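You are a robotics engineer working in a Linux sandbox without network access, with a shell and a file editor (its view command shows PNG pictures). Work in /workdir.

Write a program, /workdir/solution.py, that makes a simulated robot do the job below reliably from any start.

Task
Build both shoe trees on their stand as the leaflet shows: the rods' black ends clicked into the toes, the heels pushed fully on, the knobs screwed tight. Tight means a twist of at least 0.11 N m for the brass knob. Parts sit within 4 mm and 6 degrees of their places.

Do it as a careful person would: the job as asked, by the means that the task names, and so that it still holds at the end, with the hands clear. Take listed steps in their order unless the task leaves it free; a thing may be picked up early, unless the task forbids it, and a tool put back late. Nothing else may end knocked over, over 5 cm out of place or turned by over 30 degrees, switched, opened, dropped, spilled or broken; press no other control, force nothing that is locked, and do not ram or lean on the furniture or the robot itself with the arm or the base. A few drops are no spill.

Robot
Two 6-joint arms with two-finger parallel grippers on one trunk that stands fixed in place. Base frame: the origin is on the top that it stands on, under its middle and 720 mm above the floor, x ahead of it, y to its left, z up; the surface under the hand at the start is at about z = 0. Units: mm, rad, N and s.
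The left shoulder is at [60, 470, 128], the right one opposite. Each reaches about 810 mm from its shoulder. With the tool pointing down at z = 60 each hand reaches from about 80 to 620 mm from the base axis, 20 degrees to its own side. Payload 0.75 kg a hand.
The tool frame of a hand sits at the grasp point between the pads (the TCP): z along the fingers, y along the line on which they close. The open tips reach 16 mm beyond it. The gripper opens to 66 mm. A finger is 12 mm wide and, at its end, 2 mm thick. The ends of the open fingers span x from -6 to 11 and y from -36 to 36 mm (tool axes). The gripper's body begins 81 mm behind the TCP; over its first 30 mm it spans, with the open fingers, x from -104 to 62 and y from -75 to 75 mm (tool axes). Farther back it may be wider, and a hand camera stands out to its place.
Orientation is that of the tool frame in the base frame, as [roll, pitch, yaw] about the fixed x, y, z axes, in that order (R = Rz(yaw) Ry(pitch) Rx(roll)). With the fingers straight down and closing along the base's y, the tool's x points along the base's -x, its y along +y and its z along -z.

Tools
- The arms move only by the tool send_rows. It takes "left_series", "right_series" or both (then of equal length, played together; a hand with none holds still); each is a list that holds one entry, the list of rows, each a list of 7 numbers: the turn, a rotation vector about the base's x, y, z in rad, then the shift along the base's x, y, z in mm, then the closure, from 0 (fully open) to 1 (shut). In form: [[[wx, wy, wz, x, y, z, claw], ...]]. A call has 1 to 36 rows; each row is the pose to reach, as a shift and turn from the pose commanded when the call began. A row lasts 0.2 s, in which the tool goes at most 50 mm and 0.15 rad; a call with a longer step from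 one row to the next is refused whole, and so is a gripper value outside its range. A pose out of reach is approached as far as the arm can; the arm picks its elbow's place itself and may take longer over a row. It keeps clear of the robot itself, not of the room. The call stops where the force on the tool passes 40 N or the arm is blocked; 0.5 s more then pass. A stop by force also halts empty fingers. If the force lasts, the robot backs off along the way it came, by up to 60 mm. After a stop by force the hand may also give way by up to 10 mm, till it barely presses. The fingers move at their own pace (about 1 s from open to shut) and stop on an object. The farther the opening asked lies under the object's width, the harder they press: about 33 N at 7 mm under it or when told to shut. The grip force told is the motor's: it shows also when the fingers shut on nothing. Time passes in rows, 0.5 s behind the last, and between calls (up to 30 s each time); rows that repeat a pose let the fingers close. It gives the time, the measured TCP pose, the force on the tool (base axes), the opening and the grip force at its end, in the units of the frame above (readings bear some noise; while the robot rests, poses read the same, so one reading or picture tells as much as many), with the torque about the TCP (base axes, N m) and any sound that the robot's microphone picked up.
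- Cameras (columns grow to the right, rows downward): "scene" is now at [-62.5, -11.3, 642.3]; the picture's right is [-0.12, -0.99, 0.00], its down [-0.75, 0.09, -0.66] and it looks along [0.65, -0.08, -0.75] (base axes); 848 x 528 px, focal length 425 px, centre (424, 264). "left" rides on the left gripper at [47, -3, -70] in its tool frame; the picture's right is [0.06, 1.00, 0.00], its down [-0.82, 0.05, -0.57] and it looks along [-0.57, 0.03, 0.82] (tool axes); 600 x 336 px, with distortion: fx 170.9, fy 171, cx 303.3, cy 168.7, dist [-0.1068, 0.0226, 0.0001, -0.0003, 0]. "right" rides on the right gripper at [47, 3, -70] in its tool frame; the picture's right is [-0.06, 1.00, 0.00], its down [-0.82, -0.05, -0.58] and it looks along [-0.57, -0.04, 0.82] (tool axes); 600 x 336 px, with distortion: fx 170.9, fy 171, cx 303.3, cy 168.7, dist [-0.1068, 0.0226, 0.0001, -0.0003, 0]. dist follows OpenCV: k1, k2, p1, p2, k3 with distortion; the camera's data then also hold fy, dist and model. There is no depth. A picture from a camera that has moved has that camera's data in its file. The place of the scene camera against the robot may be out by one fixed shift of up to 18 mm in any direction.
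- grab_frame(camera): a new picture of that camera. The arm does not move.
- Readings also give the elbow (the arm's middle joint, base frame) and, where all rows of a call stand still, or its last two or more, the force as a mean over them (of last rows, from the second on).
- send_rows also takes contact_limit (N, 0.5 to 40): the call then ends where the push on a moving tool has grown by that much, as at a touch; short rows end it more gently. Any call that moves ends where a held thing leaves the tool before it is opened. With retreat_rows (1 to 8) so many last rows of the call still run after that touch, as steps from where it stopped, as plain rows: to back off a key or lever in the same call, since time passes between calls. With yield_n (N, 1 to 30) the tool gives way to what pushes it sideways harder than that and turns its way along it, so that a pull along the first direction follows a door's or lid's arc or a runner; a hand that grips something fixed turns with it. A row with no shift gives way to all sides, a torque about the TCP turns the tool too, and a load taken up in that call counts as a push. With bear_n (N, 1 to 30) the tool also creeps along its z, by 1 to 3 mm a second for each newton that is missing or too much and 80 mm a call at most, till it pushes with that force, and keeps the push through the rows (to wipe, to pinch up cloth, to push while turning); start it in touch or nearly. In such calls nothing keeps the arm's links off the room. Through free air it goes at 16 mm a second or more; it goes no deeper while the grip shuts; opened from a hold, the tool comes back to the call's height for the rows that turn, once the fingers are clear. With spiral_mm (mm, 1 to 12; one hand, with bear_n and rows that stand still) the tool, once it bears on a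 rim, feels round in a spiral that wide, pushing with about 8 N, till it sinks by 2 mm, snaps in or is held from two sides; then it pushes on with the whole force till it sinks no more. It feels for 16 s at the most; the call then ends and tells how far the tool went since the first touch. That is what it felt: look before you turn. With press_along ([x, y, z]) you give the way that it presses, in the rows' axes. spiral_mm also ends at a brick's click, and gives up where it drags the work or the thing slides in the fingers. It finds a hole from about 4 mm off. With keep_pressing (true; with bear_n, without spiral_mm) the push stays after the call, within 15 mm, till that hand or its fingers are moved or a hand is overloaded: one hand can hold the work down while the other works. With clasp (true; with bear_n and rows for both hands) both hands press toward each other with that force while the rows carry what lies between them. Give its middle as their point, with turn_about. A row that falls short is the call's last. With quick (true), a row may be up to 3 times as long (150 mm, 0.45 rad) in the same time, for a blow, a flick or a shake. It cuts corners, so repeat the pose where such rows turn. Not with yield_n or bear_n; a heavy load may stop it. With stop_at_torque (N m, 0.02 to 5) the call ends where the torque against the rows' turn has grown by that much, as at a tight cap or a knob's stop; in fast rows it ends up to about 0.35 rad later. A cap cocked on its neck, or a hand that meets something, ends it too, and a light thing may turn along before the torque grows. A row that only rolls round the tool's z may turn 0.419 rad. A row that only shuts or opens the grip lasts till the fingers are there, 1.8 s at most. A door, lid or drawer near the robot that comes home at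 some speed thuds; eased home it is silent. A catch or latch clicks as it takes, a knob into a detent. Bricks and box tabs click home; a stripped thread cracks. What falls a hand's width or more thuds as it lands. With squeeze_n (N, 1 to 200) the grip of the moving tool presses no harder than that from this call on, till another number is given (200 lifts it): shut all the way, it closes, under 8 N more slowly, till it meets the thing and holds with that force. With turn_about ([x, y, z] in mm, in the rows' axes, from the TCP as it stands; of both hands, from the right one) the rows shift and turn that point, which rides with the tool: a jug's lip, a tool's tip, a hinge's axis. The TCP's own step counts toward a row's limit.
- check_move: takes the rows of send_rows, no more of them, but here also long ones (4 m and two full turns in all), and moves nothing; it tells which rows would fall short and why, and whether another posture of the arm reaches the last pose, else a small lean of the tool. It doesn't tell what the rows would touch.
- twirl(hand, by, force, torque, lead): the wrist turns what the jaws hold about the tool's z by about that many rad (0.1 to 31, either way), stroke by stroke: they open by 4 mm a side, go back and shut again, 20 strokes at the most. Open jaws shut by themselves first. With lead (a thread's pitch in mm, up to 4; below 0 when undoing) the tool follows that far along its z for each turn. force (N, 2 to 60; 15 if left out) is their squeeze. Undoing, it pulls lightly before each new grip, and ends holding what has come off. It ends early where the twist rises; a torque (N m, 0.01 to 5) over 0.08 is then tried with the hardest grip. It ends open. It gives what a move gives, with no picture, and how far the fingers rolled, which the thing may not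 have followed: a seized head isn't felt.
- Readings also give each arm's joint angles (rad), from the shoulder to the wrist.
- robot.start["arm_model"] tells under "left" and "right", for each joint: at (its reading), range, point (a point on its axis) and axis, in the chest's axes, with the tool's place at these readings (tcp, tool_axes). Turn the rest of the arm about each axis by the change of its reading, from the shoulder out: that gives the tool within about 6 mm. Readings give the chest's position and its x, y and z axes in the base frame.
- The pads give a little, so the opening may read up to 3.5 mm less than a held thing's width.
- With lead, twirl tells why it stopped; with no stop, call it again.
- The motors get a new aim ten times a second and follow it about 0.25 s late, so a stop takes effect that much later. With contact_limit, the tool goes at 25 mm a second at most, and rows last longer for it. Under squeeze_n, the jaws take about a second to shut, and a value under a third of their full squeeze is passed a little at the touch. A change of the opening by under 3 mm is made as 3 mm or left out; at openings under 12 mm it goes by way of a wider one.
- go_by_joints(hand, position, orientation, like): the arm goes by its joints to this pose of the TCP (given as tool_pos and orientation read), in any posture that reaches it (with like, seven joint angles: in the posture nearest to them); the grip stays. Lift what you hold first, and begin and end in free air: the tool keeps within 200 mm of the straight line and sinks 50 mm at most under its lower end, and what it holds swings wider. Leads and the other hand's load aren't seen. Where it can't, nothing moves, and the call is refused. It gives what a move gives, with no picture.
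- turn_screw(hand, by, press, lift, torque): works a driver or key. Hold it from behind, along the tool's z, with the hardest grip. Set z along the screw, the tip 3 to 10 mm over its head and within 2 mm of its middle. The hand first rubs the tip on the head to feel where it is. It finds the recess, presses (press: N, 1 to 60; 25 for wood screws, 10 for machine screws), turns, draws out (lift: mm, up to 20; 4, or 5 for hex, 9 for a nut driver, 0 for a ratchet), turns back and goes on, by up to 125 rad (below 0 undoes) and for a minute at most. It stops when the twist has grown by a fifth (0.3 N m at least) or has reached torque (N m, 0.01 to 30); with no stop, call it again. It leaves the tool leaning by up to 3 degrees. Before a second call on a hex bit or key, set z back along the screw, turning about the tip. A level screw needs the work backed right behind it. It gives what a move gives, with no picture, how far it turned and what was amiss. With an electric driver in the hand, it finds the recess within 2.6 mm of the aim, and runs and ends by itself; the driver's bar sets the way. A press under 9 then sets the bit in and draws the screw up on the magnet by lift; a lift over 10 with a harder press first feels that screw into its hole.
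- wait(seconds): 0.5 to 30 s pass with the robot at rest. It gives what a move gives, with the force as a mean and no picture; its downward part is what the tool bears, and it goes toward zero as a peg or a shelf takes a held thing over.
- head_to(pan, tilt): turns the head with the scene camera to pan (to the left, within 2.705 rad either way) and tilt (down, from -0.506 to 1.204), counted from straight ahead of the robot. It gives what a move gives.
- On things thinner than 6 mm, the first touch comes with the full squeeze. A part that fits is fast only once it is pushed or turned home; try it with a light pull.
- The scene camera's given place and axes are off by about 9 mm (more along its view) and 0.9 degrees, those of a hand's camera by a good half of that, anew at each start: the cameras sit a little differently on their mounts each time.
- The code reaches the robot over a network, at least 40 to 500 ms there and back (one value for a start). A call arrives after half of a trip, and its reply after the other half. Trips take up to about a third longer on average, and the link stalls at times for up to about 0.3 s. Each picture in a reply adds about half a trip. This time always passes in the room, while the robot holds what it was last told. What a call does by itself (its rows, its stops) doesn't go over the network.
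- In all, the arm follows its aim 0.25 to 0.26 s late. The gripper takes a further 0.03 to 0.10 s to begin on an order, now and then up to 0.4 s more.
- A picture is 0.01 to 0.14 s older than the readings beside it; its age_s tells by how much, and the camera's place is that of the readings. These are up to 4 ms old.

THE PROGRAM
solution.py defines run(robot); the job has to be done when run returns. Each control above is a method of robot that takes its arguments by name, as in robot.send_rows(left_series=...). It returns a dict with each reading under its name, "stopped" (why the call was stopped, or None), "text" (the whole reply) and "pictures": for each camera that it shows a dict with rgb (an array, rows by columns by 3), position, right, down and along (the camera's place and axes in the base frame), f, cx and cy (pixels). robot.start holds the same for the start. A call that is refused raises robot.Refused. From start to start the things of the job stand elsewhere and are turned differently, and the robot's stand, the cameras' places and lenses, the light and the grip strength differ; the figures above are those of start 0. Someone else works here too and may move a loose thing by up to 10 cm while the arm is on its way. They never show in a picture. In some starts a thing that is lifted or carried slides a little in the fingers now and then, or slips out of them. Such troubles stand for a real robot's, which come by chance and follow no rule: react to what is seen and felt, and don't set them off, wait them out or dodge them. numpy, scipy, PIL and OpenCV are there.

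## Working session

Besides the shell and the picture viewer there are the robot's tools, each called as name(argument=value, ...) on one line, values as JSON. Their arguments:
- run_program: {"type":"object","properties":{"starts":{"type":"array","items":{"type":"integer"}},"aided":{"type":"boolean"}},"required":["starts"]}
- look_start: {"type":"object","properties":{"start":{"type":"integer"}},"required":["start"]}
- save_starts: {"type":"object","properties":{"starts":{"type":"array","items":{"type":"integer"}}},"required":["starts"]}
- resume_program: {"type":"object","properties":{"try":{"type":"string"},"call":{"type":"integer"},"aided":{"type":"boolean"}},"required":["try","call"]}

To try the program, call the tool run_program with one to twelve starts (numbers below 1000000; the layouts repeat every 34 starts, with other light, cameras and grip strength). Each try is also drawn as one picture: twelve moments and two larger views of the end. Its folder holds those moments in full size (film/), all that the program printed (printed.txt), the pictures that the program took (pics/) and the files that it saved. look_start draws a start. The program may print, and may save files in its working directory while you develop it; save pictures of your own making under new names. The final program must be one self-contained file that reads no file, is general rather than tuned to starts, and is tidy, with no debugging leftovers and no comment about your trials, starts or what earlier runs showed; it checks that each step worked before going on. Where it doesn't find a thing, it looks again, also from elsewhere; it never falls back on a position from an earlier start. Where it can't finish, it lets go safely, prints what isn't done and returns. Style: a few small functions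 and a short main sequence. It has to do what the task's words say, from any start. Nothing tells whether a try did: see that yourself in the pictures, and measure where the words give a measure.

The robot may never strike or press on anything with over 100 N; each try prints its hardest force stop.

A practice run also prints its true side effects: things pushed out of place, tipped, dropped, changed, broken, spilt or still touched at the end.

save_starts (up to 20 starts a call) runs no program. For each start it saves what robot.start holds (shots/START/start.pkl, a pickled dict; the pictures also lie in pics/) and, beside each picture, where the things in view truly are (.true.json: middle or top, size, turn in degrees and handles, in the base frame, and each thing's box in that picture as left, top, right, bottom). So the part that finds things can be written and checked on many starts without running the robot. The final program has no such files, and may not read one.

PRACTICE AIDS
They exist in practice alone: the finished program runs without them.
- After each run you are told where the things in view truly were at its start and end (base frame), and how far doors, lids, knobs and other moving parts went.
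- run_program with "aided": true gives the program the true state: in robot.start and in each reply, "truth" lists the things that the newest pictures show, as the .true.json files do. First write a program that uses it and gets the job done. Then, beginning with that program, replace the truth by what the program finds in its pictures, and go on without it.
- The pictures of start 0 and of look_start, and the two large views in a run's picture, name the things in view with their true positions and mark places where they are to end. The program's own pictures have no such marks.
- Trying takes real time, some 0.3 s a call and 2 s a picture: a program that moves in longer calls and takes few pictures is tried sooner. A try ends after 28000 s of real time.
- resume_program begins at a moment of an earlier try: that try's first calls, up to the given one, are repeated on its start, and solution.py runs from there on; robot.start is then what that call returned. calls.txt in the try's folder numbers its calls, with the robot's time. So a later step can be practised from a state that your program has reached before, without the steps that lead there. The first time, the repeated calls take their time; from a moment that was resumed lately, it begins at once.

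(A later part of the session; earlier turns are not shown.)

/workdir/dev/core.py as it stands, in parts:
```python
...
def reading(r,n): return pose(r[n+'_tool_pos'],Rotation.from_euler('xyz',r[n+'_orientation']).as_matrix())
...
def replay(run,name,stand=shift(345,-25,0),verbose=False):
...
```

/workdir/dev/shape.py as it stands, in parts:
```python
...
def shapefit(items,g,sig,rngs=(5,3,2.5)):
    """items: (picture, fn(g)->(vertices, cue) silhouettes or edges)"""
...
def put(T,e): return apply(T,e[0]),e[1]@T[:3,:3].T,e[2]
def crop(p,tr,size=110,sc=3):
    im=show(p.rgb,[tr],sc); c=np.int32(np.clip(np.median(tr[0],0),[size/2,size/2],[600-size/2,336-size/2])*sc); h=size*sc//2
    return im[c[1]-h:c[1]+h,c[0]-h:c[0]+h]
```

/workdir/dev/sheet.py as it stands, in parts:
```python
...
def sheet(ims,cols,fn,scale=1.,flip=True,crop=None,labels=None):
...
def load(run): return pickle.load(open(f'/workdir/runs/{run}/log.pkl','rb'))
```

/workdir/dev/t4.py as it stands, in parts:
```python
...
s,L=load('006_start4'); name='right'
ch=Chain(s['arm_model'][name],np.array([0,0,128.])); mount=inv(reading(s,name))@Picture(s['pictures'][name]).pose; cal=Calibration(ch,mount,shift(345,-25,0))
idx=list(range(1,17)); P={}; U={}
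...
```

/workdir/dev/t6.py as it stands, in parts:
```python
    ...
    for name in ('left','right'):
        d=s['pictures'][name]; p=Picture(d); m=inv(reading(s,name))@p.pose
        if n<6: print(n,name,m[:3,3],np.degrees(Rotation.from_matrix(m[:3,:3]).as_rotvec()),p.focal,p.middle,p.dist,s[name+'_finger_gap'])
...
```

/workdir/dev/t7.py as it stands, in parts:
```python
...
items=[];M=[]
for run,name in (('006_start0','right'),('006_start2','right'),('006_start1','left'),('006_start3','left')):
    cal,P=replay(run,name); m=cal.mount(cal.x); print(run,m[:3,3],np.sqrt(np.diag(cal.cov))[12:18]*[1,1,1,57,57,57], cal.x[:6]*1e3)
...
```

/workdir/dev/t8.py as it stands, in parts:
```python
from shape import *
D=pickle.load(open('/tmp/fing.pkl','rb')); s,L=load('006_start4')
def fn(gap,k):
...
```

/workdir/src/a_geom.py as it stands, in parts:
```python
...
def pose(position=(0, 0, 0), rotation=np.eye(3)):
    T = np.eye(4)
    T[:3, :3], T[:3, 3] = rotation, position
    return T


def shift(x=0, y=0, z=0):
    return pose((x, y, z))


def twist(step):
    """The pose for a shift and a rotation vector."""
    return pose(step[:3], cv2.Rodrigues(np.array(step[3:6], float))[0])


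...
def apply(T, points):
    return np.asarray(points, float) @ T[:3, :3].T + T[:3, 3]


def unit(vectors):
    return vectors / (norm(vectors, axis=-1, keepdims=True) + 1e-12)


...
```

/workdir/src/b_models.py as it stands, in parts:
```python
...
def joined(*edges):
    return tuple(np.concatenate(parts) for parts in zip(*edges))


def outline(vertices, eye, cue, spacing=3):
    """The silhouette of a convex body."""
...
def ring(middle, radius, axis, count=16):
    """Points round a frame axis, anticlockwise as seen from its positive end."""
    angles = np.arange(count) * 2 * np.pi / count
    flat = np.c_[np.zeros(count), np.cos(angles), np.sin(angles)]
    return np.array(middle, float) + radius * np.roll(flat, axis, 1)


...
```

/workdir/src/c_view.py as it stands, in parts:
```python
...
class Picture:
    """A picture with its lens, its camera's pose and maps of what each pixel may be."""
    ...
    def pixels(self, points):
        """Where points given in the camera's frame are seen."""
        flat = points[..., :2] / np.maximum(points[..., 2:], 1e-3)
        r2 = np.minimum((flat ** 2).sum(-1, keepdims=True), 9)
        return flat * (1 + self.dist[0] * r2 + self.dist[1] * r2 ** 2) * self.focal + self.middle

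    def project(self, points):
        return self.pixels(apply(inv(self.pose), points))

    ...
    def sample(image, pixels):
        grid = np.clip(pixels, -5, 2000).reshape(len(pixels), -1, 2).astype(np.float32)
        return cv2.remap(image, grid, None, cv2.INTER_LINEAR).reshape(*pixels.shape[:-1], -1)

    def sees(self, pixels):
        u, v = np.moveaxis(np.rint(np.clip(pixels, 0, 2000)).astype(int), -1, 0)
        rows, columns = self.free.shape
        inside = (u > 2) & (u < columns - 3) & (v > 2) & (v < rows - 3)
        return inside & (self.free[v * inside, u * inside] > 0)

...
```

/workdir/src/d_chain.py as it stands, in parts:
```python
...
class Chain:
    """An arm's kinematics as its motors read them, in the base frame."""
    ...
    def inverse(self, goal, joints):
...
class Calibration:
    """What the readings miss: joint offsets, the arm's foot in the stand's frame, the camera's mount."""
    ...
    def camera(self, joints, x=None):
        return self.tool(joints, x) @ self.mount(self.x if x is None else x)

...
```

View /workdir/v/a.png

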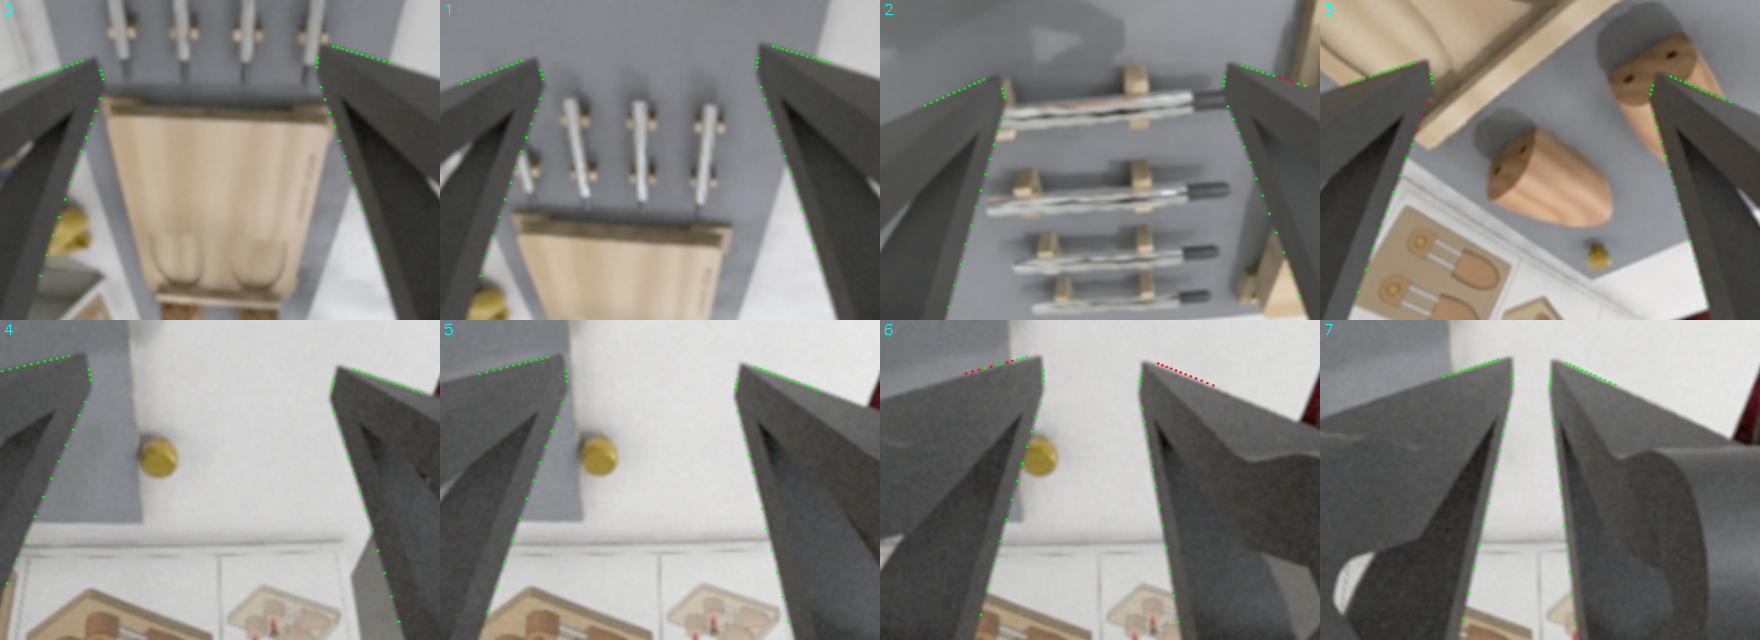

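```bash
cd /workdir/dev
cat > t9.py <<'E'
from shape import *
s,L=load('006_start4'); name='left'
ch=Chain(s['arm_model'][name],np.array([0,0,128.])); mount=inv(reading(s,name))@Picture(s['pictures'][name]).pose; cal=Calibration(ch,mount,shift(345,-25,0))
idx=list(range(17,22)); P={}; U={}
for i in idx:
    l=L[i]; p=Picture(l['pic']); p.q=ch.inverse(p.pose@inv(mount),l['q']); P[i]=p
    p.pose=cal.camera(p.q); c=p.project(np.array([[79,434,13.]]))[0]
    n,lab,st,ce=cv2.connectedComponentsWithStats(np.uint8(p.maps[...,BRASS]>.4)); d=norm(ce[1:]-c,axis=1)+(st[1:,4]<50)*999; U[i]=ce[1+d.argmin()]
sg=np.sqrt(np.diag(cal.cov))
def res(x): return np.r_[np.concatenate([P[i].pixels(apply(inv(cal.camera(P[i].q,x*sg)),[79,434,13.]))-U[i] for i in idx]),x]
r=least_squares(res,np.zeros(24),loss='soft_l1'); cal.x=r.x*sg; print(r.fun[:10])
for i in idx: P[i].pose=cal.camera(P[i].q)
def fn(k):
    def f(g,eye):
        T=shift(79,434,13)@twist(g[5+6*k:11+6*k])@shift(0,0,-13); e=apply(inv(T),eye)
        head=np.vstack([ring((0,0,z),r,2,32) for z,r in ((g[2],g[0]-g[3]),(g[2]+g[3],g[0]),(22-g[4],g[0]),(22,g[0]-g[4]))])
        neck=np.vstack([ring((0,0,z),g[1],2,32) for z in (0,g[2])])
        a=outline(head,e,BRASS,1.5); b=outline(neck,e,BRASS,1.5)
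        p=P[idx[k]]; pa=np.float32(p.project(apply(T,a[0]))); pb=np.float32(p.project(apply(T,b[0])))
        ka=np.array([cv2.pointPolygonTest(pb,tuple(map(float,u)),True)<-1 for u in pa]); kb=np.array([cv2.pointPolygonTest(pa,tuple(map(float,u)),True)<-1 for u in pb])
        return put(T,joined(tuple(x[ka] for x in a),tuple(x[kb] for x in b)))
    return f
g=np.r_[11.5,7,9,1,1,np.zeros(30)]
items=[(P[i],fn(k)) for k,i in enumerate(idx)]
g,tr=shapefit(items,g,[.01,2,3,1,1]+[1.5,1.5,1.5,.02,.02,.02]*5,(5,3,2.5))
print(g[:5]); print(g[5:].reshape(-1,6).T)
ims=[crop(items[i][0],tr[i],70,4) for i in range(5)]
cal,Q=replay('006_start0','right'); print([ (i,p.pose[:3,3].round()) for i,p in Q.items()])
sheet(ims,5,'/workdir/v/a.png')
E
python t9.py
```

```text
[ 0.45 -0.65 -0.11  0.42 -0.42 -0.29  0.36  0.22 -0.17  0.14]
n 224 med 0.34
[11.5   6.47  9.07  1.02  2.51]
[[ 1.32 -0.83  0.29 -0.45 -0.3 ]
 [ 0.03  1.57  0.7   0.06  0.42]
 [-1.38 -1.8  -1.35  1.01  0.38]
 [-0.   -0.    0.    0.01 -0.  ]
 [-0.   -0.   -0.   -0.   -0.  ]
 [ 0.    0.    0.    0.   -0.  ]]
[(1, array([ -25., -320.,  276.])), (2, array([ -11., -218.,  226.])), (3, array([ -12., -135.,  276.])), (4, array([ -57., -116.,  167.])), (5, array([  33., -117.,  167.])), (6, array([ 31., -76., 141.])), (7, array([-60., -79., 139.])), (8, array([-61., -16., 142.])), (9, array([ -57., -193.,  125.])), (10, array([-93., -46., 224.])), (11, array([-104.,   -8.,  227.])), (12, array([-176.,   18.,  171.])), (13, array([-206.,   63.,  143.])), (14, array([-25., -39., 232.])), (15, array([-34.,  -6., 227.])), (16, array([  2.,   5., 228.])), (17, array([-73., -50., 177.])), (18, array([ -85., -279.,  146.])), (19, array([ -84., -248.,  129.])), (20, array([  69., -278.,  139.])), (21, array([-152., -219.,  134.])), (22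, array([-126., -219.,  126.])), (23, array([ -21., -219.,  204.])), (24, array([ -85., -331.,  227.])), (25, array([ -52., -423.,  230.])), (26, array([-137., -405.,  278.]))]
```

View /workdir/v/a.png

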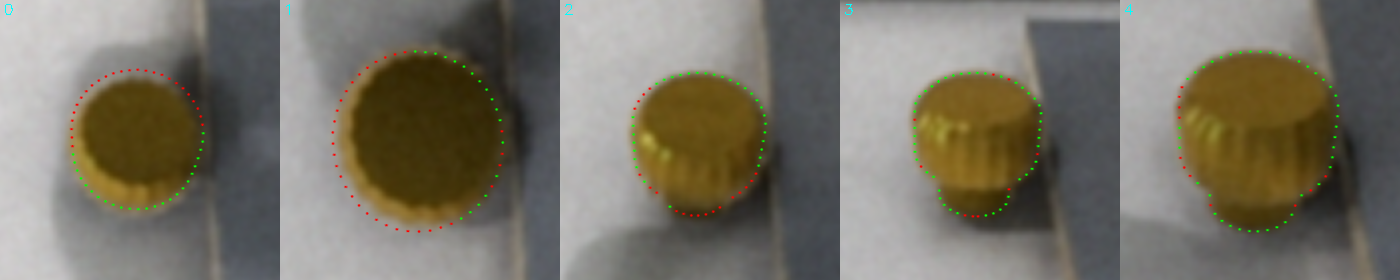

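```bash
cd /workdir && cat > src/b_models.py <<'E'


# ---------------------------------------------------------------- shapes

# Edges are (points, directions, cues). A cue tells what is seen to the left of the direction.
BRIGHT, DARK, WOOD, CEDAR, BRASS, STEEL = range(6)

BOARD_TOP, STAND_TOP, RECESS_FLOOR = 9, 32.6, 26.6
BOARD = np.array([(x, y, BOARD_TOP) for x, y in ((-145, -420), (145, -420), (145, 420), (-145, 420))])
RECESS = [(31.2, 14.6), (32.9, 38), (34.4, 64), (31.5, 92.6), (23, 115), (15.7, 123.5)]
TREES = (50, -50)
BORES = (15, -15)
TOE_BORE_HEIGHT, HEEL_BORE_HEIGHT, HEEL_HEIGHT = 20.3, 14, 44


def line(a, b, cue, spacing=6):
    a, b = np.array(a, float), np.array(b, float)
    count = max(2, round(norm(b - a) / spacing))
    points = a + (b - a) * (np.arange(count)[:, None] + 0.5) / count
    return points, np.tile(unit(b - a), (count, 1)), np.full(count, cue)


def polyline(corners, cue, spacing=6):
    return joined(*(line(a, b, cue, spacing) for a, b in zip(corners, corners[1:])))


def joined(*edges):
    return tuple(np.concatenate(parts) for parts in zip(*edges))


def ring(middle, radius, axis, count=24):
    """Points round a frame axis, anticlockwise as seen from its positive end."""
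    angles = np.arange(count) * 2 * np.pi / count
    flat = np.c_[np.zeros(count), np.cos(angles), np.sin(angles)]
    return np.array(middle, float) + radius * np.roll(flat, axis, 1)


def turned(axis, *profile):
    """A body of revolution about a frame axis, from (place, radius) pairs."""
    return np.vstack([ring(place * np.eye(3)[axis], radius, axis) for place, radius in profile])


def outline(body, eye, cue, spacing=3, without=None):
    """The silhouette of a convex body, less what overlaps another one."""
    along = unit(body.mean(0) - eye)
    right = unit(np.cross(along, np.eye(3)[np.abs(along).argmin()]))

    def flat(points):
        seen = (points - eye) @ np.array([right, np.cross(along, right), along]).T
        return np.float32(norm(body.mean(0) - eye) * seen[:, :2] / np.maximum(seen[:, 2:], 1))

    hull = cv2.convexHull(flat(body), clockwise=True, returnPoints=False)[:, 0]
    corners = body[np.r_[hull, hull[0]]]
    walked = np.r_[0, np.cumsum(norm(np.diff(flat(corners), axis=0), axis=1))]
    stops = np.arange(spacing / 2, walked[-1], spacing)
    k = np.searchsorted(walked, stops) - 1
    a, b = corners[k], corners[k + 1]
    points = a + (b - a) * ((stops - walked[k]) / np.diff(walked)[k])[:, None]
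    keep = np.ones(len(k), bool)
    if without is not None:
        other = cv2.convexHull(flat(without))
        keep = np.array([cv2.pointPolygonTest(other, point, True) < -0.5 for point in flat(points).tolist()])
    return points[keep], unit(b - a)[keep], np.full(keep.sum(), cue)


def bore(middle, radius, facing, eye):
    """The dark mouth of a bore in a face that looks along y (facing 1) or against it (-1)."""
    points = ring(middle, radius, 1, 10)[::facing]
    edge = points, unit(np.roll(points, -1, 0) - np.roll(points, 1, 0)), np.full(len(points), DARK)
    return edge if facing * unit(eye - middle)[1] > 0.25 else tuple(part[:0] for part in edge)


def stand_edges(eye):
    z = STAND_TOP
    edges = [line((100.3, -138, z), (100.3, 125, z), WOOD if eye[0] < 100 else BRIGHT),
             line((-100.3, 125, z), (-100.3, -138, z), WOOD if eye[0] > -100 else BRIGHT),
             line((-88, -150.3, z), (88, -150.3, z), WOOD if eye[1] > -150 else BRIGHT, 4)]
    for a, b in zip(BOARD, np.roll(BOARD, -1, 0)):
        if np.cross(b - a, eye - a)[2] > 0:
            edges.append(line(a, b, DARK, 10))
    edges.append(line((-85, 132.5, 48), (85, 132.5, 48), BRIGHT) if eye[1] < 120 else
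                 line((85, 147, 48), (-85, 147, 48), BRIGHT))
    for x in TREES:
        rim = [(x - w, y, z) for w, y in RECESS[::-1]] + [(x + w, y, z) for w, y in RECESS]
        edges.append(polyline(rim, DARK))
    return joined(*edges)


def ground(point):
    """The height of the stand, the board or the table under a point."""
    x, y = np.abs(point[:2])
    return STAND_TOP if x < 100 and y < 150 else BOARD_TOP if x < 145 and y < 420 else 0


def finger_rim(side, gap):
    """A finger's outline as its camera sees it, in the tool's frame: outer side, tip, inner side."""
    rim = [(15.6, 260, -25), (15.6, 23.5, -25), (12.1, 13, -5), (8.5, 2, 16), (7.5, 0, 16), (-1.3, 0, 16),
           (-20.9, 5.3, -40), (-33, 8.6, -75), (-33, 260, -75)]
    return (np.array(rim) + (0, gap / 2 + 0.15, 0)) * (1, side, 1)


def finger_edges(gap):
    rims = [finger_rim(side, gap)[2:7][::side] for side in (-1, 1)]
    return joined(*(polyline(rim, DARK, 2.5) for rim in rims))


class Toe:
    """Its frame: the middle of the back face's lower edge, y to the tip."""
    name, cue = 'toe', CEDAR
    middle = np.array([0, 48, 19])
    sections = [(0, 28.7, 52), (23, 31.3, 47.3), (48, 33.1, 39.6), (76, 30.4, 32),
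                (98, 22, 25.5), (109, 12.5, 20.2), (115, 3, 15.6)]   # place, half width, height
    body = np.array([(w * np.sign(np.cos(a)) * abs(np.cos(a)) ** 0.6, y, h * abs(np.sin(a)) ** 0.6)
                     for y, w, h in sections for a in np.linspace(0, np.pi, 33)])

    @classmethod
    def edges(cls, eye):
        return joined(outline(cls.body, eye, CEDAR), *(bore((x, 0, TOE_BORE_HEIGHT), 3.8, -1, eye) for x in BORES))


class Rod:
    """Its frame: the shoulder between the steel and the black end, y to the black end."""
    name, cue = 'rod', STEEL
    middle = np.array([0, -44, 0])
    steel = turned(1, (-96, 4), (-95, 5), (-0.5, 5), (0, 4.5))
    tip = turned(1, (0, 3.7), (18, 3.7), (20, 2.2))
    body = np.vstack([steel, tip])

    @classmethod
    def edges(cls, eye):
        return joined(outline(cls.steel, eye, STEEL, 2.5, cls.tip), outline(cls.tip, eye, DARK, 1.5, cls.steel))


class Heel:
    """Its frame: the middle of its underside, y to the face with the bores."""
    name, cue = 'heel', CEDAR
    middle = np.array([0, 2, 22])
    plan = [(26, 26), *((26 * np.cos(a), -26 * np.sin(a)) for a in np.linspace(0, np.pi, 25)), (-26, 26)]
    body = np.array([(x, y, z) for x, y in plan for z in (0, HEEL_HEIGHT)])
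    stud = turned(2, (HEEL_HEIGHT + 1, 2.4), (HEEL_HEIGHT + 7.5, 2.4))

    @classmethod
    def edges(cls, eye):
        stud = outline(cls.stud, eye, BRASS, 2, None if eye[2] > HEEL_HEIGHT else cls.body)
        bores = (bore((x, 26, HEEL_BORE_HEIGHT), 5.6, 1, eye) for x in BORES)
        return joined(outline(cls.body, eye, CEDAR, 3, None), stud, *bores)


class Knob:
    """Its frame: the mouth of its thread, z to the top of its head."""
    name, cue = 'knob', BRASS
    middle = np.array([0, 0, 13])
    head = turned(2, (9, 10.5), (10, 11.4), (20.3, 11.4), (22, 9.8))
    neck = turned(2, (0, 6.6), (9, 6.6))
    body = np.vstack([head, neck])

    @classmethod
    def edges(cls, eye):
        return joined(outline(cls.head, eye, BRASS, 1.5, cls.neck), outline(cls.neck, eye, BRASS, 1.5, cls.head))
E
cat > dev/t10.py <<'E'
from shape import *
import json
def top_view(picture, image, z, xs, ys):
    grid=np.stack([*np.meshgrid(xs,ys,indexing='ij'),np.full((len(xs),len(ys)),z)],-1)
    px=picture.project(grid)
    return picture.sample(np.ascontiguousarray(image),px)*picture.sees(px)[...,None]
ims=[]
for n in range(34):
    s=pickle.load(open(f'/workdir/shots/{n}/start.pkl','rb')); p=Picture(s['pictures']['scene'])
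    if n<6:
        ims.append(np.uint8(np.clip(np.dstack([p.maps[...,CEDAR],p.maps[...,BRASS],p.maps[...,WOOD]]),0,1)*255)[150:480])
        if n<2: ims.append(np.uint8(np.clip(p.rgb,0,255))[150:480])
sheet(ims,2,'/workdir/v/a.png',flip=False)
E
cd dev; python t10.py; python -c "
import pickle
s=pickle.load(open('/workdir/shots/0/start.pkl','rb')); m=s['arm_model']['left']; print({k:m[k] for k in m}); print(s.keys())"
```

```text
{'at': [0.87232, 0.14242, 0.0, 1.16029, -0.00052, 1.85179, 0.87022], 'range': [[-3.05433, 3.05433], [-1.81514, 1.22173], [0.0, 0.0], [0.03491, 3.10669], [-3.05433, 3.05433], [-1.8326, 2.19911], [-3.05433, 3.05433]], 'point': [[60.0, 470.0, -48.0], [60.0, 470.0, 0.0], [60.0, 470.0, 0.0], [125.3, 392.2, 288.5], [249.3, 244.5, 341.5], [311.3, 170.7, 368.0], [310.5, 171.8, 263.3]], 'axis': [[0.0, 0.0, -1.0], [0.7659, 0.643, 0.0], [0.0, 0.0, 0.0], [0.7659, 0.643, 0.0], [-0.62, 0.7385, -0.2649], [0.7658, 0.6431, 0.0005], [0.0079, -0.0102, 0.9999]], 'slides': [False, False, False, False, False, False, False], 'tcp': [309.8, 172.7, 168.3], 'tool_axes': [[-1.0, 0.0012, 0.0071], [0.0013, 0.9999, 0.0102], [-0.0071, 0.0102, -0.9999]]}
dict_keys(['stopped', 'text', 'time', 'left_tool_pos', 'left_orientation', 'left_force', 'left_torque', 'left_finger_gap', 'left_grip_force', 'left_joint angles', 'left_elbow', 'right_tool_pos', 'right_orientation', 'right_force', 'right_torque', 'right_finger_gap', 'right_grip_force', 'right_joint angles', 'right_elbow', 'chest position', 'chest axes', 'head pan, tilt', 'pictures', 'arm_model'])
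```

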